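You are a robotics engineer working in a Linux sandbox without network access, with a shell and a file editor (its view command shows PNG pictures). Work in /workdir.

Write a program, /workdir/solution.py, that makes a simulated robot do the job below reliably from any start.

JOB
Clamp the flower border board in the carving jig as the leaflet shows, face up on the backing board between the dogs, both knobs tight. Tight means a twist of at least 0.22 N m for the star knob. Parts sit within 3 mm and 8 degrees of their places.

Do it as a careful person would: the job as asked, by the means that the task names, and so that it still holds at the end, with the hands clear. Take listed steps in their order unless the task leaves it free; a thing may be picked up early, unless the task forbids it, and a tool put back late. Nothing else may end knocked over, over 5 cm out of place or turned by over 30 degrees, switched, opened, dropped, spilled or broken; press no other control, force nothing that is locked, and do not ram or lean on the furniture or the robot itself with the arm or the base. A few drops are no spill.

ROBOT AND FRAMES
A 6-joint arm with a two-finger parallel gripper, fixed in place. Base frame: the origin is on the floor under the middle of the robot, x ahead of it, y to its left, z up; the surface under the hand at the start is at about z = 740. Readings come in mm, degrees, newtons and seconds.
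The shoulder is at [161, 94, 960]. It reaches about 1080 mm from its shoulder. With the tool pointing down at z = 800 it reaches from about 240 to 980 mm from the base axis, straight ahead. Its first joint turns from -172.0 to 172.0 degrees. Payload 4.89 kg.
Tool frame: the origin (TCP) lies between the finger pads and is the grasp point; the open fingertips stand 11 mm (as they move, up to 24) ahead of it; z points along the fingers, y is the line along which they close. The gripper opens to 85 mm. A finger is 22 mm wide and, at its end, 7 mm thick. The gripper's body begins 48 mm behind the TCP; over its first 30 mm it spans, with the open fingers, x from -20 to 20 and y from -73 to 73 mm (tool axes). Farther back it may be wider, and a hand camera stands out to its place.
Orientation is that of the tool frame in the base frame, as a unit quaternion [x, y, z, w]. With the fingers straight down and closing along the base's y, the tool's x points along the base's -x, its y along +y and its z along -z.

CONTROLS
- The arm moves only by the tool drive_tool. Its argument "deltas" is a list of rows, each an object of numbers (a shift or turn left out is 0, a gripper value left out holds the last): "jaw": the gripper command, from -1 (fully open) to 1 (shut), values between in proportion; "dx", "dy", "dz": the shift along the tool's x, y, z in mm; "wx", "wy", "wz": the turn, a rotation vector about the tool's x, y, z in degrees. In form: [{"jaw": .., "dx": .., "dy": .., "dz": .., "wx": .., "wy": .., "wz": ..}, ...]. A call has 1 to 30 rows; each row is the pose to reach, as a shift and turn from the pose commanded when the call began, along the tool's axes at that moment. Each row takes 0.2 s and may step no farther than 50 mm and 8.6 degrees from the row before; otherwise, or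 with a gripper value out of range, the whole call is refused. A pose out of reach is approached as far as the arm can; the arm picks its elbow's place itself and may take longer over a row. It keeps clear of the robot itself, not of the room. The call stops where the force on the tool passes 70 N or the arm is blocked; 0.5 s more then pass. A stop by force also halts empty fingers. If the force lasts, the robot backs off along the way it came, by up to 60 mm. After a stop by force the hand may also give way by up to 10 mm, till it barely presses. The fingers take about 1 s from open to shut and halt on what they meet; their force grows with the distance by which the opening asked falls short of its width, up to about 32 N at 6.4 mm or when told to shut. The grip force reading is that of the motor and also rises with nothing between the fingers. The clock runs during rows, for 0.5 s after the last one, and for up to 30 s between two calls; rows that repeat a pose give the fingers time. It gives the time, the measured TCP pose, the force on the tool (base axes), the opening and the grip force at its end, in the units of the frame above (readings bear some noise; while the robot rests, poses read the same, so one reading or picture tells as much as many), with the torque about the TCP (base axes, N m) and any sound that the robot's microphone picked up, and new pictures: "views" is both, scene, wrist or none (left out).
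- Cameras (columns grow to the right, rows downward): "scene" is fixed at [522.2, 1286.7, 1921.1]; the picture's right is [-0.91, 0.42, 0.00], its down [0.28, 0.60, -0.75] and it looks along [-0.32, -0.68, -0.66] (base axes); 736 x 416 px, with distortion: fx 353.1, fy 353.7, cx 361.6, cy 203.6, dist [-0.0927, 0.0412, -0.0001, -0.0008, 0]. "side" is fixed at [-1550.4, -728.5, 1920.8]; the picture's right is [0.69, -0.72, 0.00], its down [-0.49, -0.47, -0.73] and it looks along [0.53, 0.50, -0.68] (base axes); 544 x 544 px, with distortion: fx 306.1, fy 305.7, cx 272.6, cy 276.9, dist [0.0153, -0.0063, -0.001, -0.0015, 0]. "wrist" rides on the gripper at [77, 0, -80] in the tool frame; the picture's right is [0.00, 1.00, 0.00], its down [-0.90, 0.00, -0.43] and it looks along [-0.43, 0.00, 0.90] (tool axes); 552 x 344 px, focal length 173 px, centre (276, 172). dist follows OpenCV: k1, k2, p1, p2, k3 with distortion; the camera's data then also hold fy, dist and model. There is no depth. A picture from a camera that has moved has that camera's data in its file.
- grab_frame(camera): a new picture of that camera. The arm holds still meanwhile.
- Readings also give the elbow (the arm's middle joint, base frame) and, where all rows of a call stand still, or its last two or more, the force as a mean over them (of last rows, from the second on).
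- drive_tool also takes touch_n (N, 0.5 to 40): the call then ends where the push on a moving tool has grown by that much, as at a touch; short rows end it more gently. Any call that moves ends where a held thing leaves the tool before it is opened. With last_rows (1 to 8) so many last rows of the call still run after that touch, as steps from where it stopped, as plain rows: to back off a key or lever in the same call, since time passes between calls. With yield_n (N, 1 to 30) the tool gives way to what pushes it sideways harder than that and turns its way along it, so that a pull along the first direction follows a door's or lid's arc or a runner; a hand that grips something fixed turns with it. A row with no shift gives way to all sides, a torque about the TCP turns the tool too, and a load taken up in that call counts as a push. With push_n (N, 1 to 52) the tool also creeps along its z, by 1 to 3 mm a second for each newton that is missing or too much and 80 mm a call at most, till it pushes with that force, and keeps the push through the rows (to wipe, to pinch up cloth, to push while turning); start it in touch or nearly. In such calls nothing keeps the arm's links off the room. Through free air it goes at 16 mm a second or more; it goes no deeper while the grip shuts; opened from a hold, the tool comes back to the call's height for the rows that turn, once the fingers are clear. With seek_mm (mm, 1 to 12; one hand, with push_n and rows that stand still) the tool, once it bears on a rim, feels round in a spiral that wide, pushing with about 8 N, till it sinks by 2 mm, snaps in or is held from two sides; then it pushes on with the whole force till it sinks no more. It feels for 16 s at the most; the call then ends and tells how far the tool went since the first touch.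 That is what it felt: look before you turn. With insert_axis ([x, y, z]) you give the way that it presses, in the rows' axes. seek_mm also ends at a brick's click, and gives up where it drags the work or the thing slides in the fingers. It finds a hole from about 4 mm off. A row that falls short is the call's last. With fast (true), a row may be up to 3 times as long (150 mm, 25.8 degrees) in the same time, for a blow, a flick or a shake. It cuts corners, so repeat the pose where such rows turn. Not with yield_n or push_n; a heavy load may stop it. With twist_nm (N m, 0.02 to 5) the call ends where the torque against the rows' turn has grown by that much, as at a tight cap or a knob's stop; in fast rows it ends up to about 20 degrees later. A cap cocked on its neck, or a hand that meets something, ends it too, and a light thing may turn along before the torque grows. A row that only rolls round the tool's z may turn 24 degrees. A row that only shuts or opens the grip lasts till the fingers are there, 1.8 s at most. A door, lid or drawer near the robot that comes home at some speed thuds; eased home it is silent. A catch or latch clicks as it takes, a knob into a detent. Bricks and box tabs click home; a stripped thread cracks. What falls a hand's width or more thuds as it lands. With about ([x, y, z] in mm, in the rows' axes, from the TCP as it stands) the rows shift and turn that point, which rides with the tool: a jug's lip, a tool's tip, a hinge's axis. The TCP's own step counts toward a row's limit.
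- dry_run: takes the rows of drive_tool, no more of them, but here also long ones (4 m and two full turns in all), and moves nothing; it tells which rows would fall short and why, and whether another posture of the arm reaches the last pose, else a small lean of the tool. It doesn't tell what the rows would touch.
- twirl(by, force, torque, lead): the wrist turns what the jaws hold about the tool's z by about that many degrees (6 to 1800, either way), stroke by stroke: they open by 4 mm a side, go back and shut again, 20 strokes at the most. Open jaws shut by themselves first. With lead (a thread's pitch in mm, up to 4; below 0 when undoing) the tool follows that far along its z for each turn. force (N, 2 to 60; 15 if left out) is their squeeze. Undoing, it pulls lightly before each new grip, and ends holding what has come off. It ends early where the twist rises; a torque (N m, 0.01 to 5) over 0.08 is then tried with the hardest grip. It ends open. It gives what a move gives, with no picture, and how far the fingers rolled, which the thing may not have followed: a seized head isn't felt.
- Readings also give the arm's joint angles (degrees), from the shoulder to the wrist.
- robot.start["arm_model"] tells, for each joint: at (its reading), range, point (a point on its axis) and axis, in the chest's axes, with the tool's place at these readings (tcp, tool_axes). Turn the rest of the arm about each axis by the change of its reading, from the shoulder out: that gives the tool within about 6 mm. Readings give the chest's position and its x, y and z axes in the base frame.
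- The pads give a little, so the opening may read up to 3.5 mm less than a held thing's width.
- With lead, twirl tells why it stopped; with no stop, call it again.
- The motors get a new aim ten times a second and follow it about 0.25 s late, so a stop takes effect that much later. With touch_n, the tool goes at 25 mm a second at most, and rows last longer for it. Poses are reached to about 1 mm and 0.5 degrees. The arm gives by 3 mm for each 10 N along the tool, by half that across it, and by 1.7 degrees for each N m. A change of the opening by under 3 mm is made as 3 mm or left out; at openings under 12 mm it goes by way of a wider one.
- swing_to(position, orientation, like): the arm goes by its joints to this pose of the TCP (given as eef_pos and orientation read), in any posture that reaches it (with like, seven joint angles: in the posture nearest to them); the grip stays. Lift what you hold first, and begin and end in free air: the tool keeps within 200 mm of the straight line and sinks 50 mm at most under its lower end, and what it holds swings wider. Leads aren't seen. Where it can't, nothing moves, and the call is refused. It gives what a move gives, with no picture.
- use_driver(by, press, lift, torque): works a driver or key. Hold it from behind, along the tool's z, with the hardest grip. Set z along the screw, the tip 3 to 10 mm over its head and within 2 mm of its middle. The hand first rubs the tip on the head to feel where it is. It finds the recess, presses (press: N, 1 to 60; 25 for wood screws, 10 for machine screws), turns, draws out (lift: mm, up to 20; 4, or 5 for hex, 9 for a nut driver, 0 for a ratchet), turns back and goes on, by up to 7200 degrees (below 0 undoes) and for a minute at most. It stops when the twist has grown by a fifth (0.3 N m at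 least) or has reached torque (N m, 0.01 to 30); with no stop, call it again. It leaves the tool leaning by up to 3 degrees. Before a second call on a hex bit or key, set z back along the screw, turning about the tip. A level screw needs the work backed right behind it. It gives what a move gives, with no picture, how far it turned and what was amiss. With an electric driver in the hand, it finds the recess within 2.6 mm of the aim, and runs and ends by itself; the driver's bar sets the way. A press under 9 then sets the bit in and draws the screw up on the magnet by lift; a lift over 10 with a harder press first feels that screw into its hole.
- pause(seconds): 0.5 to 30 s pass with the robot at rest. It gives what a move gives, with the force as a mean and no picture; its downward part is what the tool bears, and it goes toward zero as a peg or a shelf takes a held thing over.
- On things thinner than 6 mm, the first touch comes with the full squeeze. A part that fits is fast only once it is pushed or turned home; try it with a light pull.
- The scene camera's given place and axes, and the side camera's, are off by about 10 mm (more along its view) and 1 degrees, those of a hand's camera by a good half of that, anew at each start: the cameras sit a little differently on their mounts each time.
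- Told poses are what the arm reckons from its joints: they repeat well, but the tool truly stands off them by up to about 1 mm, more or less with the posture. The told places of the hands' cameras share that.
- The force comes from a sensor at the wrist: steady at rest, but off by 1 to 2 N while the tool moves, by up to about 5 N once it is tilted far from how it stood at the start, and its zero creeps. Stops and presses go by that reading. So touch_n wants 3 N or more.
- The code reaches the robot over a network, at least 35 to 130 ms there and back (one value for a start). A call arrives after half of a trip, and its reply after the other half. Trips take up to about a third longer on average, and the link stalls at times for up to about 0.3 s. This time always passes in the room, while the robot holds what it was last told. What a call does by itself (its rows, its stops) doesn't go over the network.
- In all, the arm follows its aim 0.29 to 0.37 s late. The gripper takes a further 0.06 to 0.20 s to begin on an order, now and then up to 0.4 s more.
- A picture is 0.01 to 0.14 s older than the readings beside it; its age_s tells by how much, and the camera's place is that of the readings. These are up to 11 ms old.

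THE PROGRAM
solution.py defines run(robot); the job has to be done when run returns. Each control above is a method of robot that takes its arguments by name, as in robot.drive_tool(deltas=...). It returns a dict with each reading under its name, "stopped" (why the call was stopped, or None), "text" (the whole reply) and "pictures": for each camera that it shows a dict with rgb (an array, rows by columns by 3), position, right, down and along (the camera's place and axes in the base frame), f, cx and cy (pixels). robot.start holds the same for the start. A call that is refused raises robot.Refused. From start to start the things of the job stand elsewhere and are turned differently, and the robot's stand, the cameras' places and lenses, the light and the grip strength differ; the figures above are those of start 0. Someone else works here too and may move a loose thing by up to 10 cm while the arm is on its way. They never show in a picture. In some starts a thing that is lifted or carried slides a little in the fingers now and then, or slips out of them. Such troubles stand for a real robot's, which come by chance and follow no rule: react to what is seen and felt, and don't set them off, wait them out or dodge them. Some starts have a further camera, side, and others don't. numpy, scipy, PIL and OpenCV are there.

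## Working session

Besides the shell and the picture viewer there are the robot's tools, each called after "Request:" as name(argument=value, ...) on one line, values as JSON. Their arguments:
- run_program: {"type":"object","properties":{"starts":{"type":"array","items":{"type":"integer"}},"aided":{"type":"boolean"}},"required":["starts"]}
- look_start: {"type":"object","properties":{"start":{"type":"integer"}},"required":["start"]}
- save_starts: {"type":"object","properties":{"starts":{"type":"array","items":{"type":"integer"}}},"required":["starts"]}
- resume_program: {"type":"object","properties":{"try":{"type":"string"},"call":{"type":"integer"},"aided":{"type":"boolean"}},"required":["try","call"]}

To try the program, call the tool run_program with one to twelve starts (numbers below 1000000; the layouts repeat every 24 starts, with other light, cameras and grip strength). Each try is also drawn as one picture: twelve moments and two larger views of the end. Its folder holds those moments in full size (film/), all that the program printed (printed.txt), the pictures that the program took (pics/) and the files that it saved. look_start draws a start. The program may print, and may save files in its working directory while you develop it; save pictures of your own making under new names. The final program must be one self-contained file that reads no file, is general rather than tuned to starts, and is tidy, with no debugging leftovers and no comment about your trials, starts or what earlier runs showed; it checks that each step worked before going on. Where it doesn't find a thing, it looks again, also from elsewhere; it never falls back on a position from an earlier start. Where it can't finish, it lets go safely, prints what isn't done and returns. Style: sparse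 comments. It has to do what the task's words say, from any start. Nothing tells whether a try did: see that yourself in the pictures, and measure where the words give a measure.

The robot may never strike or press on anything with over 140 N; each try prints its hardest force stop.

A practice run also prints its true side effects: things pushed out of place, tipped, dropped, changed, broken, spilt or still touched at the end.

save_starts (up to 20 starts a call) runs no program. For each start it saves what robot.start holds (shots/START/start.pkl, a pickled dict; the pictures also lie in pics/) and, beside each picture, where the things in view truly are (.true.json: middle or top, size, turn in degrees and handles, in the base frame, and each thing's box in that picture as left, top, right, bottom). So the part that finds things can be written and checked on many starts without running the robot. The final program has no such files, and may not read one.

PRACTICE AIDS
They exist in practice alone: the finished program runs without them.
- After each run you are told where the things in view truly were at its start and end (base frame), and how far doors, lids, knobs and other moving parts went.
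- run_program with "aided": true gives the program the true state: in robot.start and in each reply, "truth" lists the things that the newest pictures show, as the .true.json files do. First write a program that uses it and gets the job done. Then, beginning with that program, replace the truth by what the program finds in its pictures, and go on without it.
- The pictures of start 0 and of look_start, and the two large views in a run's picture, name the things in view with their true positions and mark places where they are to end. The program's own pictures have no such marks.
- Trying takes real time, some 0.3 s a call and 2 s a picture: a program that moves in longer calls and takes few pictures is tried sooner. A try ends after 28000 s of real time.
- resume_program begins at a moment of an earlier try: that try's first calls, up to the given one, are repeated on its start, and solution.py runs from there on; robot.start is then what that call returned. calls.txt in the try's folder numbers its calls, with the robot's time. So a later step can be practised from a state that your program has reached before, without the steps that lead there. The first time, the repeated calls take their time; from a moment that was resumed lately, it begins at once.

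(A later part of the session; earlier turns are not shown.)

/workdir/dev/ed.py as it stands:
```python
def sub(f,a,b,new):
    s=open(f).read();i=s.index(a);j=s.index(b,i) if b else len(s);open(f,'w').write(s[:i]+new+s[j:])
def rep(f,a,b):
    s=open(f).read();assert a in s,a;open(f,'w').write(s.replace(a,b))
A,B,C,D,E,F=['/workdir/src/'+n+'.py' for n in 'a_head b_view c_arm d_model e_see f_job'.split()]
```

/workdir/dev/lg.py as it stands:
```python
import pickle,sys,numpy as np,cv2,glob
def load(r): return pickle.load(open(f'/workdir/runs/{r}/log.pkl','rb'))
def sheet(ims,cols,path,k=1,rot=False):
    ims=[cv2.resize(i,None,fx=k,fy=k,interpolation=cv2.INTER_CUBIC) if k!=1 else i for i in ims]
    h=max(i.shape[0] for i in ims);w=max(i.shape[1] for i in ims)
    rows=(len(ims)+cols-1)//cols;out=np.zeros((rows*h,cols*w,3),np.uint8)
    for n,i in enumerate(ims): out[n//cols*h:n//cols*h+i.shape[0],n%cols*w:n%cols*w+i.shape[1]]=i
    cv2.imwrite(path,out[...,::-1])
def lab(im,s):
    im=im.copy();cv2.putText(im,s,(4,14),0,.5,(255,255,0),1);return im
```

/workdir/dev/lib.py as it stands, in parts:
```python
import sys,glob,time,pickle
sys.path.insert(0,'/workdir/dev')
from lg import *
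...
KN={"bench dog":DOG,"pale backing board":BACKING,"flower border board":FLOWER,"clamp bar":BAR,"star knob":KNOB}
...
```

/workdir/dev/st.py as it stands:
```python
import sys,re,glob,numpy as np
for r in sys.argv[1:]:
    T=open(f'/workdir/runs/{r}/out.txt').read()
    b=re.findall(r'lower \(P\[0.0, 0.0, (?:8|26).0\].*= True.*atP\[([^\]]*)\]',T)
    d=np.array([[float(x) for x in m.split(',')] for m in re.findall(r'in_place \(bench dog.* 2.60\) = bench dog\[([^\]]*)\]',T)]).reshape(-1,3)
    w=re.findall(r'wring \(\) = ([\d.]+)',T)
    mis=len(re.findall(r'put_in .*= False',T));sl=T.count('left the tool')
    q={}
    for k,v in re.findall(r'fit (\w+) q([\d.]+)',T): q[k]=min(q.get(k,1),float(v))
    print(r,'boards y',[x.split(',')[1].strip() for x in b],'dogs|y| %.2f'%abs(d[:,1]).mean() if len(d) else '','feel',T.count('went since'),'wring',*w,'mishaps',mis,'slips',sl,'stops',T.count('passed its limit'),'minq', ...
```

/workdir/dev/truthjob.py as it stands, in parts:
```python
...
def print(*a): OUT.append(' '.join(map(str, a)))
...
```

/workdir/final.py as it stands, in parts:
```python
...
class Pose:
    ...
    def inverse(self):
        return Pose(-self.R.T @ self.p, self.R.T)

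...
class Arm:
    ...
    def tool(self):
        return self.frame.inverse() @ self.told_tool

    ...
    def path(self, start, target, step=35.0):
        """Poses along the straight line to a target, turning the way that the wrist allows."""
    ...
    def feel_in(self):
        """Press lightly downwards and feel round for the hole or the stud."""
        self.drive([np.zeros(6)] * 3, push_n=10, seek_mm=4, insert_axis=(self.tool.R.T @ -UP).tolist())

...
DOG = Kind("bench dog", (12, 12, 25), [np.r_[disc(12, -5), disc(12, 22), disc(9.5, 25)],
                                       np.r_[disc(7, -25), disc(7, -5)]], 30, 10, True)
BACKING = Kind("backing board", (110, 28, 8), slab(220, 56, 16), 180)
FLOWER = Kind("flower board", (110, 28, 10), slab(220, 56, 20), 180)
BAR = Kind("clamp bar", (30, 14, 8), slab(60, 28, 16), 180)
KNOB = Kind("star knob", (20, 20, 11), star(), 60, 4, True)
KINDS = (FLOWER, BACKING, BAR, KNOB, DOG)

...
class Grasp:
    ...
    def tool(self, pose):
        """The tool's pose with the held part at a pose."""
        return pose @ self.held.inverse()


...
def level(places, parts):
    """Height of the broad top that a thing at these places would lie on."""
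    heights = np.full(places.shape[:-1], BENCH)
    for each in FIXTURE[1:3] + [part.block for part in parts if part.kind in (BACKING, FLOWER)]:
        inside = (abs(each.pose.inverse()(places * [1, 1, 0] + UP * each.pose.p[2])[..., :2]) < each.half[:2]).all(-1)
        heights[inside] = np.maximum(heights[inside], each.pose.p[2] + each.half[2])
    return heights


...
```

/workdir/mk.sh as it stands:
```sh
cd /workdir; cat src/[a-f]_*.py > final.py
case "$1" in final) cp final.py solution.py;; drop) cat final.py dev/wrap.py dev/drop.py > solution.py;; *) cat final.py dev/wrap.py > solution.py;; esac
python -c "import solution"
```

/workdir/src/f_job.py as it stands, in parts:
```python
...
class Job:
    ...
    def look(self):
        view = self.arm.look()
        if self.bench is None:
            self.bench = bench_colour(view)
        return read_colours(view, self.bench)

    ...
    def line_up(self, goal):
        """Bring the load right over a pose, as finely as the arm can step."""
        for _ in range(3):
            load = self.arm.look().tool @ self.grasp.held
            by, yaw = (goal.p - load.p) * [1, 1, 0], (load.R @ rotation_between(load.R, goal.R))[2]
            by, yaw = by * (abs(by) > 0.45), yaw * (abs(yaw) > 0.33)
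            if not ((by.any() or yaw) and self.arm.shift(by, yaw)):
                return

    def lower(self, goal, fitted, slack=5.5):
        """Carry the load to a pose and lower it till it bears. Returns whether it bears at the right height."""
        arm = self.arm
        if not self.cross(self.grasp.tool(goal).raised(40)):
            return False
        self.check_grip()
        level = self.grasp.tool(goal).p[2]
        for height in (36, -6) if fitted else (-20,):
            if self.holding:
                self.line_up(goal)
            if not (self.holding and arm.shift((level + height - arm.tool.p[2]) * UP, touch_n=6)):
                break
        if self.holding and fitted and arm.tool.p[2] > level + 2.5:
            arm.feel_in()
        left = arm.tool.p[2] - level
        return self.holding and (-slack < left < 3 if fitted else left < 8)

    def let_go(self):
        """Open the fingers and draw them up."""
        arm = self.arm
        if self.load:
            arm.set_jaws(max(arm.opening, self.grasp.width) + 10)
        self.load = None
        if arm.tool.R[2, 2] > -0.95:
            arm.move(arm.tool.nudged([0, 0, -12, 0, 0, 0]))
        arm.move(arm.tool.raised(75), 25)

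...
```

Request:
run_program(starts=[22,101,102,103,104,105], aided=true)

```text
start 22: the program ran to its end; ended at 1055 s after 484 calls; force stops 1, the hardest at 137 N; side effects: none; picture: runs/036_start22/film.png
truly, at the start (base frame, mm): pale backing board middle [653.0, -11.0, 748.0], turned -141.0 degrees; flower border board middle [499.0, -207.0, 750.0], turned -127.0 degrees; bench dog middle [800.0, -25.0, 771.0], turned 45.0 degrees; bench dog middle [838.0, -63.0, 771.0], turned 45.0 degrees; bench dog middle [876.0, -101.0, 771.0], turned 45.0 degrees; bench dog middle [914.0, -139.0, 771.0], turned 45.0 degrees; clamp bar middle [386.0, -381.0, 748.0], turned -170.0 degrees; clamp bar middle [715.0, -412.0, 748.0], turned -52.0 degrees; star knob middle [482.0, -343.0, 751.0], turned 145.0 degrees; star knob middle [558.0, -362.0, 751.0], turned 40.0 degrees; short petal middle [374.0, -650.0, 748.0], turned -143.0 degrees; long petal middle [314.0, -710.0, 748.0], turned -137.0 degrees; long petal middle [420.0, -696.0, 748.0], turned 57.0 degrees
truly, at the end (base frame, mm): pale backing board middle [697.0, -228.0, 774.0], turned -135.0 degrees; flower border board middle [696.0, -230.0, 792.0], turned -135.0 degrees; bench dog middle [713.0, -154.0, 771.0], turned 64.0 degrees; bench dog middle [621.0, -246.0, 771.0], turned 53.0 degrees; bench dog middle [679.0, -304.0, 771.0], turned 34.0 degrees; bench dog middle [771.0, -212.0, 771.0], turned 108.0 degrees; clamp bar middle [612.0, -312.0, 810.0], turned -135.0 degrees; clamp bar middle [779.0, -146.0, 810.0], turned -135.0 degrees; star knob middle [612.0, -313.0, 829.0], turned 135.0 degrees; star knob middle [779.0, -146.0, 829.0], turned 7.0 degrees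; short petal middle [374.0, -650.0, 748.0], turned -143.0 degrees; long petal middle [420.0, -696.0, 748.0], turned 57.0 degrees; short petal middle [466.0, -742.0, 748.0], turned -124.0 degrees; long petal middle [314.0, -710.0, 748.0], turned -137.0 degrees
The flower border board is clamped and both knobs are tight.

start 101: the program ran to its end; ended at 840 s after 397 calls; force stops 0; side effects: none; picture: runs/036_start101/film.png
truly, at the start (base frame, mm): pale backing board middle [692.0, 8.0, 748.0], turned -129.0 degrees; flower border board middle [511.0, -202.0, 750.0], turned -141.0 degrees; bench dog middle [835.0, 11.0, 771.0], turned 45.0 degrees; bench dog middle [873.0, -28.0, 771.0], turned 45.0 degrees; bench dog middle [911.0, -66.0, 771.0], turned 45.0 degrees; bench dog middle [950.0, -104.0, 771.0], turned 45.0 degrees; clamp bar middle [692.0, -534.0, 748.0], turned 61.0 degrees; clamp bar middle [460.0, -385.0, 748.0], turned 118.0 degrees; star knob middle [685.0, -400.0, 751.0], turned 15.0 degrees; star knob middle [607.0, -385.0, 751.0], turned 22.0 degrees
truly, at the end (base frame, mm): pale backing board middle [731.0, -193.0, 774.0], turned -135.0 degrees; flower border board middle [731.0, -193.0, 792.0], turned -135.0 degrees; bench dog middle [748.0, -119.0, 771.0], turned 45.0 degrees; bench dog middle [656.0, -211.0, 771.0], turned 44.0 degrees; bench dog middle [714.0, -269.0, 771.0], turned 44.0 degrees; bench dog middle [806.0, -177.0, 771.0], turned 46.0 degrees; clamp bar middle [815.0, -110.0, 810.0], turned 45.0 degrees; clamp bar middle [648.0, -277.0, 810.0], turned 45.0 degrees; star knob middle [815.0, -110.0, 829.0], turned 13.0 degrees; star knob middle [648.0, -277.0, 829.0], turned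 13.0 degrees; short petal middle [409.0, -614.0, 748.0], turned -143.0 degrees; long petal middle [455.0, -660.0, 748.0], turned 57.0 degrees; short petal middle [501.0, -706.0, 748.0], turned -124.0 degrees; long petal middle [349.0, -675.0, 748.0], turned -137.0 degrees
The flower border board is clamped and both knobs are tight.

start 102: the program ran to its end; ended at 819 s after 389 calls; force stops 0; side effects: none; picture: runs/036_start102/film.png
truly, at the start (base frame, mm): pale backing board middle [702.0, 37.0, 748.0], turned 66.0 degrees; flower border board middle [545.0, -162.0, 750.0], turned 44.0 degrees; bench dog middle [835.0, 11.0, 771.0], turned 45.0 degrees; bench dog middle [873.0, -28.0, 771.0], turned 45.0 degrees; bench dog middle [911.0, -66.0, 771.0], turned 45.0 degrees; bench dog middle [950.0, -104.0, 771.0], turned 45.0 degrees; clamp bar middle [375.0, -316.0, 748.0], turned -40.0 degrees; clamp bar middle [580.0, -348.0, 748.0], turned 16.0 degrees; star knob middle [730.0, -379.0, 751.0], turned 79.0 degrees; star knob middle [549.0, -421.0, 751.0], turned 75.0 degrees; short petal middle [409.0, -614.0, 748.0], turned -143.0 degrees; long petal middle [455.0, -660.0, 748.0], turned 57.0 degrees
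truly, at the end (base frame, mm): pale backing board middle [731.0, -194.0, 774.0], turned 45.0 degrees; flower border board middle [731.0, -194.0, 792.0], turned -135.0 degrees; bench dog middle [748.0, -119.0, 771.0], turned 45.0 degrees; bench dog middle [656.0, -211.0, 771.0], turned 45.0 degrees; bench dog middle [714.0, -269.0, 771.0], turned 44.0 degrees; bench dog middle [806.0, -177.0, 771.0], turned 45.0 degrees; clamp bar middle [648.0, -277.0, 810.0], turned 45.0 degrees; clamp bar middle [814.0, -110.0, 810.0], turned 45.0 degrees; star knob middle [815.0, -110.0, 829.0], turned 85.0 degrees; star knob middle [648.0, -277.0, 829.0], turned 26.0 degrees; short petal middle [409.0, -614.0, 748.0], turned -143.0 degrees; long petal middle [455.0, -660.0, 748.0], turned 57.0 degrees; short petal middle [501.0, -706.0, 748.0], turned -124.0 degrees; long petal middle [349.0, -675.0, 748.0], turned -137.0 degrees
The flower border board is clamped and both knobs are tight.

start 103: the program ran to its end; ended at 1434 s after 698 calls; force stops 2, the hardest at 501 N; side effects: none; picture: runs/036_start103/film.png
truly, at the start (base frame, mm): pale backing board middle [648.0, 24.0, 748.0], turned -125.0 degrees; flower border board middle [505.0, -174.0, 750.0], turned -133.0 degrees; bench dog middle [800.0, 46.0, 771.0], turned 45.0 degrees; bench dog middle [838.0, 8.0, 771.0], turned 45.0 degrees; bench dog middle [876.0, -30.0, 771.0], turned 45.0 degrees; bench dog middle [914.0, -69.0, 771.0], turned 45.0 degrees; clamp bar middle [444.0, -436.0, 748.0], turned 61.0 degrees; clamp bar middle [475.0, -346.0, 748.0], turned -151.0 degrees; star knob middle [566.0, -361.0, 751.0], turned -39.0 degrees; star knob middle [620.0,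 -412.0, 751.0], turned -32.0 degrees
truly, at the end (base frame, mm): pale backing board middle [696.0, -159.0, 774.0], turned -135.0 degrees; flower border board middle [696.0, -158.0, 792.0], turned -135.0 degrees; bench dog middle [713.0, -84.0, 771.0], turned 55.0 degrees; bench dog middle [620.0, -175.0, 771.0], turned 67.0 degrees; bench dog middle [679.0, -233.0, 771.0], turned 33.0 degrees; bench dog middle [771.0, -142.0, 771.0], turned 36.0 degrees; clamp bar middle [612.0, -242.0, 810.0], turned 45.0 degrees; clamp bar middle [779.0, -75.0, 810.0], turned -135.0 degrees; star knob middle [779.0, -75.0, 829.0], turned -48.0 degrees; star knob middle [612.0, -242.0, 829.0], turned -56.0 degrees; carving jig leaflet middle [830.0, -402.0, 873.0], turned -133.0 degrees; short petal middle [374.0, -579.0, 748.0], turned -143.0 degrees; long petal middle [420.0, -625.0, 748.0], turned 57.0 degrees; short petal middle [466.0, -671.0, 748.0], turned -124.0 degrees; long petal middle [314.0, -639.0, 748.0], turned -137.0 degrees
The flower border board is clamped and both knobs are tight.

start 104: the program ran to its end; ended at 826 s after 376 calls; force stops 0; side effects: none; picture: runs/036_start104/film.png
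truly, at the start (base frame, mm): pale backing board middle [786.0, -58.0, 748.0], turned 29.0 degrees; flower border board middle [556.0, -313.0, 750.0], turned -122.0 degrees; bench dog middle [906.0, -60.0, 771.0], turned 45.0 degrees; bench dog middle [944.0, -98.0, 771.0], turned 45.0 degrees; bench dog middle [982.0, -137.0, 771.0], turned 45.0 degrees; bench dog middle [1020.0, -175.0, 771.0], turned 45.0 degrees; clamp bar middle [656.0, -565.0, 748.0], turned -4.0 degrees; clamp bar middle [576.0, -450.0, 748.0], turned -62.0 degrees; star knob middle [622.0, -405.0, 751.0], turned 22.0 degrees; star knob middle [699.0, -467.0, 751.0], turned 158.0 degrees
truly, at the end (base frame, mm): pale backing board middle [801.0, -265.0, 774.0], turned 45.0 degrees; flower border board middle [802.0, -265.0, 792.0], turned -135.0 degrees; bench dog middle [818.0, -190.0, 771.0], turned 45.0 degrees; bench dog middle [726.0, -282.0, 771.0], turned 45.0 degrees; bench dog middle [785.0, -340.0, 771.0], turned 45.0 degrees; bench dog middle [877.0, -248.0, 771.0], turned 74.0 degrees; clamp bar middle [718.0, -348.0, 810.0], turned 45.0 degrees; clamp bar middle [885.0, -181.0, 810.0], turned -136.0 degrees; star knob middle [718.0, -348.0, 829.0], turned 11.0 degrees; star knob middle [885.0, -181.0, 829.0], turned 131.0 degrees; short petal middle [480.0, -685.0, 748.0], turned -143.0 degrees; carving jig leaflet middle [974.0, -453.0, 873.0], turned -137.0 degrees; long petal middle [526.0, -731.0, 748.0], turned 57.0 degrees; short petal middle [572.0, -777.0, 748.0], turned -124.0 degrees; long petal middle [420.0, -745.0, 748.0], turned -137.0 degrees
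The flower border board is clamped and both knobs are tight.

start 105: the program ran to its end; ended at 790 s after 361 calls; force stops 0; side effects: none; picture: runs/036_start105/film.png
truly, at the start (base frame, mm): pale backing board middle [709.0, 85.0, 748.0], turned 58.0 degrees; flower border board middle [540.0, -107.0, 750.0], turned -148.0 degrees; bench dog middle [835.0, 81.0, 771.0], turned 45.0 degrees; bench dog middle [873.0, 43.0, 771.0], turned 45.0 degrees; bench dog middle [911.0, 5.0, 771.0], turned 45.0 degrees; bench dog middle [950.0, -33.0, 771.0], turned 45.0 degrees; clamp bar middle [503.0, -367.0, 748.0], turned -56.0 degrees; clamp bar middle [451.0, -264.0, 748.0], turned 137.0 degrees; star knob middle [556.0, -267.0, 751.0], turned 18.0 degrees; star knob middle [662.0, -344.0, 751.0], turned -54.0 degrees; carving jig leaflet middle [959.0, -356.0, 873.0], turned -152.0 degrees
truly, at the end (base frame, mm): pale backing board middle [731.0, -124.0, 774.0], turned 45.0 degrees; flower border board middle [731.0, -124.0, 792.0], turned -135.0 degrees; bench dog middle [748.0, -48.0, 771.0], turned 45.0 degrees; bench dog middle [656.0, -140.0, 771.0], turned 45.0 degrees; bench dog middle [714.0, -199.0, 771.0], turned 45.0 degrees; bench dog middle [807.0, -106.0, 771.0], turned 45.0 degrees; clamp bar middle [648.0, -206.0, 810.0], turned -135.0 degrees; clamp bar middle [814.0, -40.0, 810.0], turned -135.0 degrees; star knob middle [648.0, -207.0, 829.0], turned 29.0 degrees; star knob middle [815.0, -40.0, 829.0], turned -94.0 degrees; short petal middle [409.0, -544.0, 748.0], turned -143.0 degrees; long petal middle [455.0, -590.0, 748.0], turned 57.0 degrees; short petal middle [501.0, -636.0, 748.0], turned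 -124.0 degrees; long petal middle [349.0, -604.0, 748.0], turned -137.0 degrees
The flower border board is clamped and both knobs are tight.
```

```bash
cd /workdir; python dev/st.py 036_start{22,101,102,103,104,105}; grep -h '  line ' runs/036_start*/out.txt | awk '{printf "%s ", $NF}'; echo; python dev/ev.py 036_start22 036_start103
```

```text
036_start22 boards y ['-0.1', '-0.7'] dogs|y| 40.67 feel 7 wring 0.43 0.37 mishaps 1 slips 0 stops 1 minq reach 0.89 check 0.00 in_pl 0.18
036_start101 boards y ['-0.3', '-0.3'] dogs|y| 40.83 feel 2 wring 0.42 0.37 mishaps 0 slips 0 stops 0 minq reach 0.86 check 0.59 in_pl 0.75
036_start102 boards y ['-0.3', '-0.7'] dogs|y| 41.09 feel 2 wring 0.37 0.38 mishaps 0 slips 0 stops 0 minq reach 0.88 check 0.81 in_pl 0.76
036_start103 boards y ['0.5', '-1.7', '0.1', '-0.0'] dogs|y| 40.57 feel 6 wring 0.37 0.39 mishaps 3 slips 0 stops 2 minq reach 0.84 check 0.00 in_pl 0.00
036_start104 boards y ['0.3', '0.6'] dogs|y| 41.04 feel 1 wring 0.42 0.36 mishaps 0 slips 0 stops 0 minq reach 0.79 check 0.81 in_pl 0.79
036_start105 boards y ['-0.0', '0.1'] dogs|y| 40.82 feel 1 wring 0.39 0.37 mishaps 0 slips 0 stops 0 minq reach 0.91 check 0.69 in_pl 0.73
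0.19/-0.02 -0.37/-0.01 -0.12/0.22 -0.01/0.19 -0.53/-0.01 -0.29/-0.03 0.15/0.21 0.33/0.20 0.34/0.13 0.13/0.11 -0.24/-0.25 0.45/-0.22 -0.31/-0.26 0.15/0.08 1.04/0.07 0.34/0.13 0.15/0.13 0.07/-0.24 -0.31/-0.25 -0.21/0.29 0.45/0.32 -0.32/-0.01 -0.28/-0.01 -0.30/-0.18 -0.09/-0.18 -0.01/-0.26 -0.19/-0.25 0.34/0.13 -0.11/0.15 0.07/0.06 -0.08/0.05 
== 036_start22
132 t204 L46 lower False w56.0 atP[-1.7,-1.4,5.7] tilt0
    line -0.05/0.15 0.13/0.14 0.34/0.13 q0.46
    line -0.11/0.15
143 t216 L51 lower True w56.0 atP[0.2,-0.1,5.8] tilt0
174 t278 L62 lower False w26.0 atP[-63.9,-40.5,44.6] tilt-12 q0.06
180 t299 L64 lower False w26.0 atP[-62.9,-40.6,44.4] tilt-13 q0.10
186 t321 L66 lower False w26.0 atP[-64.9,-38.6,44.3] tilt-13 q0.11
191 t329 L68 lower True w25.6 atP[-339.8,-40.4,-20.4] tilt-12 q0.00
213 t376 L77 survey
213 t376 L77 choose (dog[-54.7,-56.6,25]y0t0 G[2.9,0,27.4]w24/40 P[-65,-41,5] True)
221 t391 L79 pick True w23.7 tilt-12 q0.96 q0.91
229 t399 L83 lower True w23.7 atP[-65.3,-40.9,5] tilt-12 q0.81
402 t787 L116 wring () = 0.43
405 t790 L117 find_on_stud (knob[117.8,0.1,70]y-0t0) = True q0.99 q0.99 q0.99
405 t790 L117 tighten (knob[118,0,70]y0t0) = True
405 t790 L117 choose (knob[-231,70.9,-15]y41t0 G[0,0,18.8]w34.4/50.4 P[-118,0,70] True)
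412 t801 L119 pick True w34.5 tilt-0 q0.95 q0.94
419 t809 L122 lower True w34.5 atP[-118.1,0.1,70.3] tilt-0 q0.99
476 t1044 L123 wring () = 0.37
479 t1048 L124 find_on_stud (knob[-117.9,-0.1,70]y60t0) = True q0.99 q0.99 q0.99
479 t1048 L124 tighten (knob[-118,0,70]y0t0) = True
484 t1055 L126 survey

== 036_start103
198 t290 L73 in_place None q0.00 q0.00
216 t328 L82 in_place None q0.82 q0.16
227 t348 L86 survey
227 t348 L86 choose (dog[-75.6,54,5]y0t0 G[-5,0,25.6]w24/40 P[-65,41,5] True)
      > 233 drive_tool 366.5 ['stopped in row 1: the force on the tool passed its limit at 501 N (the readings are from after the stop); the '] q0.86 q0.84
234 t368 L88 pick True w24.4 tilt1 q0.86 q0.84
245 t395 L92 lower False w24.8 atP[-65.8,39.3,50.4] tilt-0 q0.00
251 t417 L94 lower False w24.8 atP[-65.7,39.5,50.3] tilt-0 q0.00
259 t441 L97 lower False w24.8 atP[-64.9,41.6,50.4] tilt0 q0.00
264 t450 L99 lower True w24.4 atP[-259.7,159.9,-21] tilt0 q0.00
300 t532 L114 survey
300 t532 L114 choose (dog[-80.4,60.4,25]y0t0 G[-5,0,25.6]w24/40 P[-65,41,5] True)
308 t548 L116 pick True w23.9 tilt0 q0.86 q0.91
316 t559 L119 lower True w23.9 atP[-65,41.3,5] tilt0 q0.83
388 t694 L147 survey
388 t694 L147 choose (back[0.9,-0.3,8]y1t0 G[0,0,14.5]w56/72 P[0,0,8] True)
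396 t713 L149 pick True w56.1 tilt-0 q1.00 q0.97
    line -0.47/0.07 -0.47/0.07 0.15/0.08 q0.79
    line 0.37/0.07 0.37/0.07 1.04/0.07
413 t730 L156 lower True w56.1 atP[-0.3,0.1,8] tilt0
582 t1124 L196 wring () = 0.37
585 t1127 L197 find_on_stud (knob[118.1,-0.1,70]y60t0) = True q0.98 q0.98 q0.98
585 t1127 L197 tighten (knob[118,0,70]y0t0) = True
585 t1127 L197 choose (knob[-233.4,-125.6,-15]y-16t0 G[0,0,18.8]w34.4/50.4 P[-118,0,70] True)
592 t1138 L199 pick True w34.4 tilt-0 q0.96 q0.94
606 t1152 L205 lower True w34.4 atP[-117.8,0.9,70.4] tilt-0 q0.98
690 t1424 L206 wring () = 0.39
693 t1427 L207 find_on_stud (knob[-118.1,0.4,70]y0t0) = True q0.98 q0.98 q0.98
693 t1427 L207 tighten (knob[-118,0,70]y0t0) = True
698 t1434 L209 survey
```

```bash
cd /workdir && awk '$1+0>=0' runs/036_start103/out.txt | sed -n '1,200p' | grep -n '' | sed -n '62,135p' | cut -c1-210 | sed 's/bench dog/dog/g; s/, /,/g'
```

```text
62:128 t187 L45 pick (backing board[94.7,162.6,-18.0]y10t0 G[0.0,0.0,14.5]w56/72) = True w56.1 tilt-0 
63:    fit check_grip q0.72 [0.0,-0.1,0.5] [0.0,0.1,-0.0]
64:131 t192 L46 check_grip () = None G[0.0,0.0,14.9]w56/72 
65:    line -0.52/0.11 -0.11/0.12 0.34/0.13
66:    line 0.36/0.12 -0.15/0.10 0.13/0.11
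67:144 t204 L52 lower (P[0.0,0.0,8.0] True 2) = True w56.1 atP[-0.9,0.5,7.9] tilt0 
68:    fit in_place q0.99 [-1.1,0.4,0.0] [0.0,0.0,0.1]
69:147 t208 L53 in_place (backing board[0.0,0.0,8.0]y0t0 .. 2.00) = backing board[-1.1,0.4,8.0]y0t0  
70:147 t208 L53 put_in (backing board[0.0,0.0,8.0]y0t0 (2.40)) = True  
71:    fit in_place q0.88 [-0.8,0.2,0.0] [0.0,0.0,0.1]
72:152 t217 L55 in_place (backing board[0.0,0.0,8.0]y0t0 .. 2.60) = backing board[-0.8,0.2,8.0]y0t0  
73:    fit in_place q0.92 [-0.4,0.5,0.0] [0.0,0.0,0.0]
74:152 t217 L55 in_place (dog[65.0,-41.0,5.0]y0t0 .. 2.60) = dog[64.6,-40.5,5.0]y0t0  
75:    fit in_place q0.85 [-0.2,0.5,0.0] [0.0,0.0,0.0]
76:152 t217 L55 in_place (dog[-65.0,-41.0,5.0]y0t0 .. 2.60) = dog[-65.2,-40.5,5.0]y0t0  
77:    fit in_place q0.89 [0.1,-0.2,0.0] [0.0,0.0,0.0]
78:152 t217 L55 in_place (dog[65.0,41.0,5.0]y0t0 .. 2.60) = dog[65.1,40.8,5.0]y0t0  
79:    fit in_place q0.88 [0.1,-0.3,0.0] [0.0,0.0,0.0]
80:152 t217 L55 in_place (dog[-65.0,41.0,5.0]y0t0 .. 2.60) = dog[-64.9,40.7,5.0]y0t0  
81:152 t217 L55 survey () = None (flower board[-146.2,124.2,-16.0]y2t0 clamp bar[-289.2,23.4,-18.0]y164t0 clamp bar[-374.5,-18.1,-18.0]y16t0 star knob[-233.2,-125.9,-15.0]y-16t0 star knob[-235.0,-51.0,
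82:152 t217 L55 choose (flower board[0.0,0.0,26.0]y0t0 (2.40)) = (flower board[-146.2,124.2,-16.0]y2t0 G[38.0,0.0,13.0]w56/72 P[0.0,0.0,26.0] True)  
83:    fit reach_for q1.00 [0.6,0.2,0.0] [0.0,0.0,-0.1]
84:    fit reach_for q0.98 [-0.1,0.2,0.0] [0.0,0.0,0.0]
85:157 t226 L57 reach_for (flower board[-146.2,124.2,-16.0]y2t0 G[38.0,0.0,13.0]w56/72) = True  
86:159 t231 L57 pick (flower board[-146.2,124.2,-16.0]y2t0 G[38.0,0.0,13.0]w56/72) = True w56.1 tilt0 
87:    fit check_grip q0.98 [0.0,-0.0,0.3] [0.0,0.0,0.3]
88:162 t235 L58 check_grip () = None G[38.0,0.0,13.0]w56/72 
89:    line -0.51/-0.24 -0.52/-0.24 -0.24/-0.25
90:    line 0.27/-0.25 0.26/-0.25 0.45/-0.22
91:      > 177 drive_tool 252.6 ['the tool went since the first touch: [2.5,1.5,-0.7]','stopped in row 3: the force on the tool passed its limit at 70 N (the readings are from after the stop); the c']
92:177 t253 L64 lower (P[0.0,0.0,26.0] True 2) = True w56.1 atP[2.9,-1.7,28.5] tilt0 
93:    fit in_place q0.98 [-3.1,0.8,0.0] [0.0,0.0,0.1]
94:    fit in_place q0.94 [-2.6,0.6,0.0] [0.0,0.0,0.1]
95:187 t270 L68 in_place (flower board[0.0,0.0,26.0]y0t0 .. 2.00) = None  
96:187 t270 L68 put_in (flower board[0.0,0.0,26.0]y0t0 (2.40)) = False  
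97:    fit in_place q0.00 [1.5,-4.7,0.0] [0.0,0.0,0.3]
98:    fit in_place q0.00 [3.0,0.4,0.0] [0.0,0.0,2.0]
99:198 t290 L73 in_place (backing board[0.0,0.0,8.0]y0t0 .. 2.60) = None  
100:    fit in_place q0.58 [-0.5,0.6,0.0] [0.0,0.0,0.0]
101:    fit in_place q0.68 [-0.2,0.2,0.0] [0.0,0.0,0.0]
102:204 t303 L76 in_place (dog[65.0,-41.0,5.0]y0t0 .. 2.60) = dog[64.8,-40.8,5.0]y0t0  
103:    fit in_place q0.29 [-0.3,-0.0,0.0] [0.0,0.0,0.0]
104:    fit in_place q0.68 [0.1,0.4,0.0] [0.0,0.0,0.0]
105:210 t316 L79 in_place (dog[-65.0,-41.0,5.0]y0t0 .. 2.60) = dog[-64.9,-40.6,5.0]y0t0  
106:    fit in_place q0.92 [-0.1,-0.5,0.0] [0.0,0.0,0.0]
107:210 t316 L79 in_place (dog[65.0,41.0,5.0]y0t0 .. 2.60) = dog[64.9,40.5,5.0]y0t0  
108:    fit in_place q0.82 [-10.7,13.1,0.0] [0.0,0.0,0.0]
109:    fit in_place q0.16 [-3.8,-1.3,0.0] [0.0,0.0,0.0]
110:216 t328 L82 in_place (dog[-65.0,41.0,5.0]y0t0 .. 2.60) = None  
111:227 t348 L86 note_fallen (backing board ..) = None  cpu6
112:227 t348 L86 survey () = None (flower board[-3.0,0.7,26.0]y0t0 clamp bar[-289.3,23.9,-18.0]y164t0 clamp bar[-374.7,-17.5,-18.0]y16t0 star knob[-233.1,-125.6,-15.0]y-17t0 star knob[-235.0,-50.8,-15
113:227 t348 L86 choose (dog[-65.0,41.0,5.0]y0t0 (2.40 0.60)) = (dog[-75.6,54.0,5.0]y0t0 G[-5.0,0.0,25.6]w24/40 P[-65.0,41.0,5.0] True)  
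114:    fit reach_for q0.86 [0.3,-0.1,0.0] [0.0,0.0,0.0]
115:    fit reach_for q0.84 [0.3,0.4,0.0] [0.0,0.0,0.0]
116:232 t365 L88 reach_for (dog[-75.6,54.0,5.0]y0t0 G[-5.0,0.0,25.6]w24/40) = True  
117:      > 233 drive_tool 366.5 ['stopped in row 1: the force on the tool passed its limit at 501 N (the readings are from after the stop); the ']
118:234 t368 L88 pick (dog[-75.6,54.0,5.0]y0t0 G[-5.0,0.0,25.6]w24/40) = True w24.4 tilt1 
119:    fit check_grip q0.00 [-0.1,-0.7,2.8] [1.6,-0.0,-0.0]
120:237 t371 L89 check_grip () = None G[-4.7,0.0,23.1]w24/40 
121:      > 245 drive_tool 394.8 ['the tool went since the first touch: [0.4,-1.4,-0.1]']
122:245 t395 L92 lower (P[-65.0,41.0,5.0] True 2) = False w24.8 atP[-65.8,39.3,50.4] tilt-0 
123:    fit check_grip q0.00 [-0.1,-0.6,2.3] [1.5,-0.0,0.0]
124:248 t397 L93 check_grip () = None G[-4.7,0.0,23.1]w24/40 
125:      > 251 drive_tool 417.3 ['the tool went since the first touch: [0.1,-1.2,0.0]']
126:251 t417 L94 lower (P[-65.0,41.0,5.0] True 5.50) = False w24.8 atP[-65.7,39.5,50.3] tilt-0 
127:    fit check_grip q0.00 [-0.1,-0.3,1.6] [1.5,-0.0,-0.0]
128:254 t420 L95 check_grip () = None G[-4.7,0.0,23.1]w24/40 
129:      > 259 drive_tool 441.1 ['the tool went since the first touch: [-0.5,0.8,-0.1]']
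130:259 t441 L97 lower (P[-65.0,41.0,5.0] True 5.50) = False w24.8 atP[-64.9,41.6,50.4] tilt0 
131:    fit check_grip q0.00 [-0.0,-0.2,0.6] [0.3,0.0,-0.0]
132:262 t445 L98 check_grip () = None G[-4.7,0.0,23.1]w24/40 
133:264 t450 L99 lower (P[-260.0,160.0,-1.0] False) = True w24.4 atP[-259.7,159.9,-21.0] tilt0 
134:266 t453 L99 put_aside () = None  
135:266 t453 L99 put_in (dog[-65.0,41.0,5.0]y0t0 (2.40 0.60)) = False  
```

```bash
cd /workdir && sed -n '52,95p' runs/036_start22/out.txt | cut -c1-210 | sed 's/bench dog/dog/g; s/, /,/g'
```

```text
117 t173 L41 in_place (dog[65.0,-41.0,5.0]y0t0 .. 2.60) = dog[65.1,-41.1,5.0]y0t0  
    fit in_place q0.98 [-0.5,-0.2,0.0] [0.0,0.0,0.0]
117 t173 L41 in_place (dog[-65.0,-41.0,5.0]y0t0 .. 2.60) = dog[-65.5,-41.2,5.0]y0t0  
    fit in_place q0.99 [-0.6,0.4,0.0] [0.0,0.0,0.0]
117 t173 L41 in_place (dog[65.0,41.0,5.0]y0t0 .. 2.60) = dog[64.4,41.4,5.0]y0t0  
    fit in_place q1.00 [-0.3,0.3,0.0] [0.0,0.0,0.0]
117 t173 L41 in_place (dog[-65.0,41.0,5.0]y0t0 .. 2.60) = dog[-65.3,41.3,5.0]y0t0  
117 t173 L41 survey () = None (flower board[-123.7,154.5,-16.0]y8t0 backing board[124.3,185.3,-18.0]y174t0 clamp bar[-114.9,-142.8,-18.0]y83t0 clamp bar[-325.8,111.5,-18.0]y145t0 star knob[-191.7,4.4,
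117 t173 L41 choose (backing board[0.0,0.0,8.0]y0t0 (2.40)) = (backing board[124.3,185.3,-18.0]y174t0 G[0.0,0.0,14.5]w56/72 P[0.0,0.0,8.0] True)  
    fit reach_for q1.00 [-0.1,-0.2,0.0] [0.0,0.0,-0.1]
    fit reach_for q1.00 [0.1,-0.0,0.0] [0.0,0.0,-0.0]
122 t182 L43 reach_for (backing board[124.3,185.3,-18.0]y174t0 G[0.0,0.0,14.5]w56/72) = True  
124 t187 L43 pick (backing board[124.3,185.3,-18.0]y174t0 G[0.0,0.0,14.5]w56/72) = True w56.0 tilt-0 
    fit check_grip q0.60 [0.0,0.4,1.6] [-0.0,-1.1,-0.3]
127 t191 L44 check_grip () = None G[0.3,0.0,15.0]w56/72 
    line -0.01/-0.26
    line -0.19/-0.25
      > 132 drive_tool 203.8 ['the tool went since the first touch: [0.0,-1.7,-8.0]']
132 t204 L46 lower (P[0.0,0.0,8.0] True 2) = False w56.0 atP[-1.7,-1.4,5.7] tilt0 
    fit check_grip q0.46 [0.0,0.2,2.6] [0.0,0.3,0.2]
135 t207 L47 check_grip () = None G[0.3,0.0,15.0]w56/72 
    line -0.05/0.15 0.13/0.14 0.34/0.13
    line -0.11/0.15
143 t216 L51 lower (P[0.0,0.0,8.0] True 5.50) = True w56.0 atP[0.2,-0.1,5.8] tilt0 
    fit in_place q1.00 [1.6,-0.2,0.0] [0.0,0.0,0.3]
146 t219 L52 in_place (backing board[0.0,0.0,8.0]y180t0 .. 2.00) = backing board[1.6,-0.2,8.0]y-180t0  
146 t219 L52 put_in (backing board[0.0,0.0,8.0]y0t0 (2.40)) = True  
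    fit in_place q0.88 [1.5,0.0,0.0] [0.0,0.0,0.2]
151 t228 L54 in_place (backing board[0.0,0.0,8.0]y180t0 .. 2.60) = backing board[1.5,0.0,8.0]y-180t0  
    fit in_place q0.94 [-0.0,0.7,0.0] [0.0,0.0,0.0]
151 t228 L54 in_place (dog[65.0,-41.0,5.0]y0t0 .. 2.60) = dog[65.0,-40.3,5.0]y0t0  
    fit in_place q0.99 [9.0,-14.6,0.0] [0.0,0.0,0.0]
    fit in_place q0.18 [4.2,0.4,0.0] [0.0,0.0,0.0]
158 t241 L57 in_place (dog[-65.0,-41.0,5.0]y0t0 .. 2.60) = None  
    fit in_place q0.97 [0.2,-0.4,0.0] [0.0,0.0,0.0]
158 t241 L57 in_place (dog[65.0,41.0,5.0]y0t0 .. 2.60) = dog[65.2,40.6,5.0]y0t0  
    fit in_place q0.87 [0.2,-0.7,0.0] [0.0,0.0,0.0]
158 t241 L57 in_place (dog[-65.0,41.0,5.0]y0t0 .. 2.60) = dog[-64.8,40.3,5.0]y0t0  
158 t241 L57 survey () = None (flower board[-123.8,154.5,-16.0]y8t0 clamp bar[-325.9,111.4,-18.0]y145t0 clamp bar[-114.5,-143.1,-18.0]y84t0 star knob[-231.1,70.8,-15.0]y42t0 star knob[-191.6,4.2,-15.0
158 t241 L57 choose (dog[-65.0,-41.0,5.0]y0t0 (2.40 0.60)) = (dog[-56.0,-55.6,5.0]y0t0 G[2.9,0.0,27.4]w24/40 P[-65.0,-41.0,5.0] True)  
    fit reach_for q0.92 [0.2,1.0,0.0] [0.0,0.0,0.0]
    fit reach_for q0.95 [-0.1,-1.0,0.0] [0.0,0.0,0.0]
164 t252 L59 reach_for (dog[-56.0,-55.6,5.0]y0t0 G[2.9,0.0,27.4]w24/40) = True  
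      > 165 drive_tool 252.8 ['stopped in row 1: the force on the tool passed its limit at 137 N (the readings are from after the stop); the ']
```

```bash
cd /workdir && ls runs/036_start22; sed -n '128,134p' runs/036_start22/calls.txt | cut -c1-250;  sed -n '172,179p' runs/036_start103/calls.txt | cut -c1-250; cat > /tmp/tt.py <<'E'
import sys;sys.path.insert(0,'/workdir/dev')
from lib import *
r=sys.argv[1];L=load(r)
for i in range(int(sys.argv[2]),int(sys.argv[3])):
    l=L[i];fr=Pose(*l['frame'])
    print(i,l['n'],l['tag'],(fr.inverse()@Pose(*l['tool'])).p.round(1),*[f"{t['name'].split()[-2][:4]}{fr.inverse()(t['centre']).round(1).tolist()}t{t['tilt']}".replace(' ','') for t in l['truth'] if t['name'] in KN and KN[t['name']] in (DOG,BACKING,FLOWER) and np.hypot(*fr.inverse()(t['centre'])[:2])<130])
E
python /tmp/tt.py 036_start22 43 53; python /tmp/tt.py 036_start103 57 67
```

```text
calls.txt
film
film.png
log.pkl
out.txt
pics
printed.txt
solution.py
128 191.2 s grab_frame
129 194.2 s drive_tool
130 194.4 s grab_frame
131 196.9 s drive_tool
132 203.8 s drive_tool
133 205.6 s drive_tool
134 206.8 s drive_tool
172 242.6 s grab_frame
173 243.8 s drive_tool
174 244.0 s grab_frame
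175 245.2 s drive_tool
176 247.8 s drive_tool
177 252.6 s drive_tool
178 253.8 s drive_tool
179 255.4 s drive_tool
43 127 check_grip [ -0.2  -0.2 105.2] back[-1.6,-0.4,90.2]t0 benc[64.1,41.3,5.2]t0 benc[-66.0,41.2,5.2]t0 benc[-65.9,-42.2,5.2]t0 benc[64.9,-41.4,5.2]t0
44 128 line_up [ -0.2  -0.2 105.2] back[-1.6,-0.4,90.2]t0 benc[64.1,41.3,5.2]t0 benc[-66.0,41.2,5.2]t0 benc[-65.9,-42.2,5.2]t0 benc[64.9,-41.4,5.2]t0
45 130 line_up [ 0.2 -0.2 58.5] back[-1.6,-0.4,38.2]t0 benc[64.1,41.3,5.2]t0 benc[-66.0,41.2,5.2]t0 benc[-65.9,-42.2,5.2]t0 benc[64.9,-41.4,5.2]t0
46 135 check_grip [  1.2  -0.2 105.1] back[1.9,0.3,92.2]t0 benc[64.8,40.6,5.2]t0 benc[-65.3,40.5,5.2]t0 benc[-56.7,-55.6,5.2]t0 benc[64.9,-41.4,5.2]t0
47 136 line_up [  1.2  -0.2 105.1] back[1.9,0.3,92.2]t0 benc[64.8,40.6,5.2]t0 benc[-65.3,40.5,5.2]t0 benc[-56.7,-55.6,5.2]t0 benc[64.9,-41.4,5.2]t0
48 138 line_up [ -0.7   0.2 105. ] back[-0.2,-0.4,92.2]t0 benc[64.8,40.6,5.2]t0 benc[-65.3,40.5,5.2]t0 benc[-56.7,-55.6,5.2]t0 benc[64.9,-41.4,5.2]t0
49 140 line_up [  0.6   0.3 105.7] back[0.5,0.3,93.2]t0 benc[64.8,40.6,5.2]t0 benc[-65.3,40.5,5.2]t0 benc[-56.7,-55.6,5.2]t0 benc[64.9,-41.4,5.2]t0
50 142 line_up [ 0.5 -0.4 58. ] back[1.2,-0.4,46.2]t0 benc[64.8,40.6,5.2]t0 benc[-65.3,40.5,5.2]t0 benc[-56.7,-55.6,5.2]t0 benc[64.9,-41.4,5.2]t0
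51 146 put_in [ 0.5 -0.2 95.8] back[1.2,-0.4,8.2]t0 benc[64.8,40.6,5.2]t0 benc[-65.3,40.5,5.2]t0 benc[-56.7,-55.6,5.2]t0 benc[64.9,-41.4,5.2]t0
52 149 survey [ 39.7  20.4 230. ] back[1.2,-0.4,8.2]t0 benc[64.8,40.6,5.2]t0 benc[-65.3,40.5,5.2]t0 benc[-56.7,-55.6,5.2]t0 benc[64.9,-41.4,5.2]t0
57 162 check_grip [-38.2  -0.4 102.8] back[-0.6,0.4,8.1]t0 bord[0.1,-0.3,90.1]t0 benc[65.9,41.3,5.1]t0 benc[-64.2,41.5,5.1]t0 benc[-65.0,-41.3,5.1]t0 benc[65.1,-41.4,5.1]t0
58 163 line_up [-38.2  -0.4 102.8] back[-0.6,0.4,8.1]t0 bord[0.1,-0.3,90.1]t0 benc[65.9,41.3,5.1]t0 benc[-64.2,41.5,5.1]t0 benc[-65.0,-41.3,5.1]t0 benc[65.1,-41.4,5.1]t0
59 165 line_up [-38.4  -0.5 102.9] back[-0.6,0.4,8.1]t0 bord[0.1,-0.3,90.1]t0 benc[65.9,41.3,5.1]t0 benc[-64.2,41.5,5.1]t0 benc[-65.0,-41.3,5.1]t0 benc[65.1,-41.4,5.1]t0
60 167 line_up [-38.3   0.3 102.9] back[-0.6,0.4,8.1]t0 bord[-0.6,0.4,90.1]t0 benc[65.9,41.3,5.1]t0 benc[-64.2,41.5,5.1]t0 benc[-65.0,-41.3,5.1]t0 benc[65.1,-41.4,5.1]t0
61 170 line_up [-37.6   0.3  74.7] back[-0.6,0.4,8.1]t0 bord[0.8,0.4,62.1]t0 benc[65.9,41.3,5.1]t0 benc[-64.2,41.5,5.1]t0 benc[-65.0,-41.3,5.1]t0 benc[65.1,-41.4,5.1]t0
62 172 line_up [-37.6   0.3  74.9] back[-0.6,0.4,8.1]t0 bord[0.8,0.4,62.1]t0 benc[65.9,41.3,5.1]t0 benc[-64.2,41.5,5.1]t0 benc[-65.0,-41.3,5.1]t0 benc[65.1,-41.4,5.1]t0
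63 174 line_up [-38.6   0.5  74.7] back[-0.6,0.4,8.1]t0 bord[-0.6,0.4,62.1]t0 benc[65.9,41.3,5.1]t0 benc[-64.2,41.5,5.1]t0 benc[-65.0,-41.3,5.1]t0 benc[65.1,-41.4,5.1]t0
64 180 put_in [-34.9  -2.2 116.7] back[1.5,-0.3,8.1]t0 bord[-2.8,1.1,26.1]t0 benc[65.2,40.6,5.1]t0 benc[-74.8,53.5,9.1]t1 benc[-64.3,-40.6,5.1]t0 benc[65.1,-41.4,5.1]t0
65 183 in_place [  0.2 -14.6 130.9] back[1.5,-0.3,8.1]t0 bord[-2.8,1.1,26.1]t0 benc[65.2,40.6,5.1]t0 benc[-74.8,54.9,5.1]t0 benc[-64.3,-40.6,5.1]t0 benc[65.1,-41.4,5.1]t0
66 185 in_place [ 14.8  -3.3 131.1] back[1.5,-0.3,8.1]t0 bord[-2.8,1.1,26.1]t0 benc[65.2,40.6,5.1]t0 benc[-75.5,54.2,5.1]t0 benc[-64.3,-40.6,5.1]t0 benc[65.1,-41.4,5.1]t0
```

```bash
cd /workdir && python - <<'E'
import sys;sys.path.insert(0,'dev')
from ed import *
sub(F,"        if self.holding and fitted and arm.tool.p[2] > level + 2.5:","    def let_go",'''        # A load that has slid in the fingers bears early. Feeling round then would lever a dog out of its hole.
        early = 3 if fitted and self.load in (BAR, KNOB) else 8
        if self.holding and fitted and self.load not in BOARDS and arm.tool.p[2] > level + early - 0.5:
            arm.feel_in()
        return self.holding and (-slack if fitted else -np.inf) < arm.tool.p[2] - level < early

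''')
rep(F,'''        for _ in range(3):
            load = self.arm.look()''','''        for _ in range(5 if self.load in BOARDS else 2):
            load = self.arm.look()''')
rep(F,"by * (abs(by) > 0.45)","by * (abs(by) > [0.8, 0.45, 0])")
rep(D,"KINDS = (FLOWER, BACKING, BAR, KNOB, DOG)","BOARDS = (FLOWER, BACKING)\nKINDS = (*BOARDS, BAR, KNOB, DOG)")
rep(E,"part.kind in (BACKING, FLOWER)]","part.kind in BOARDS]")
E
sh mk.sh
```

```text
(no output)
```

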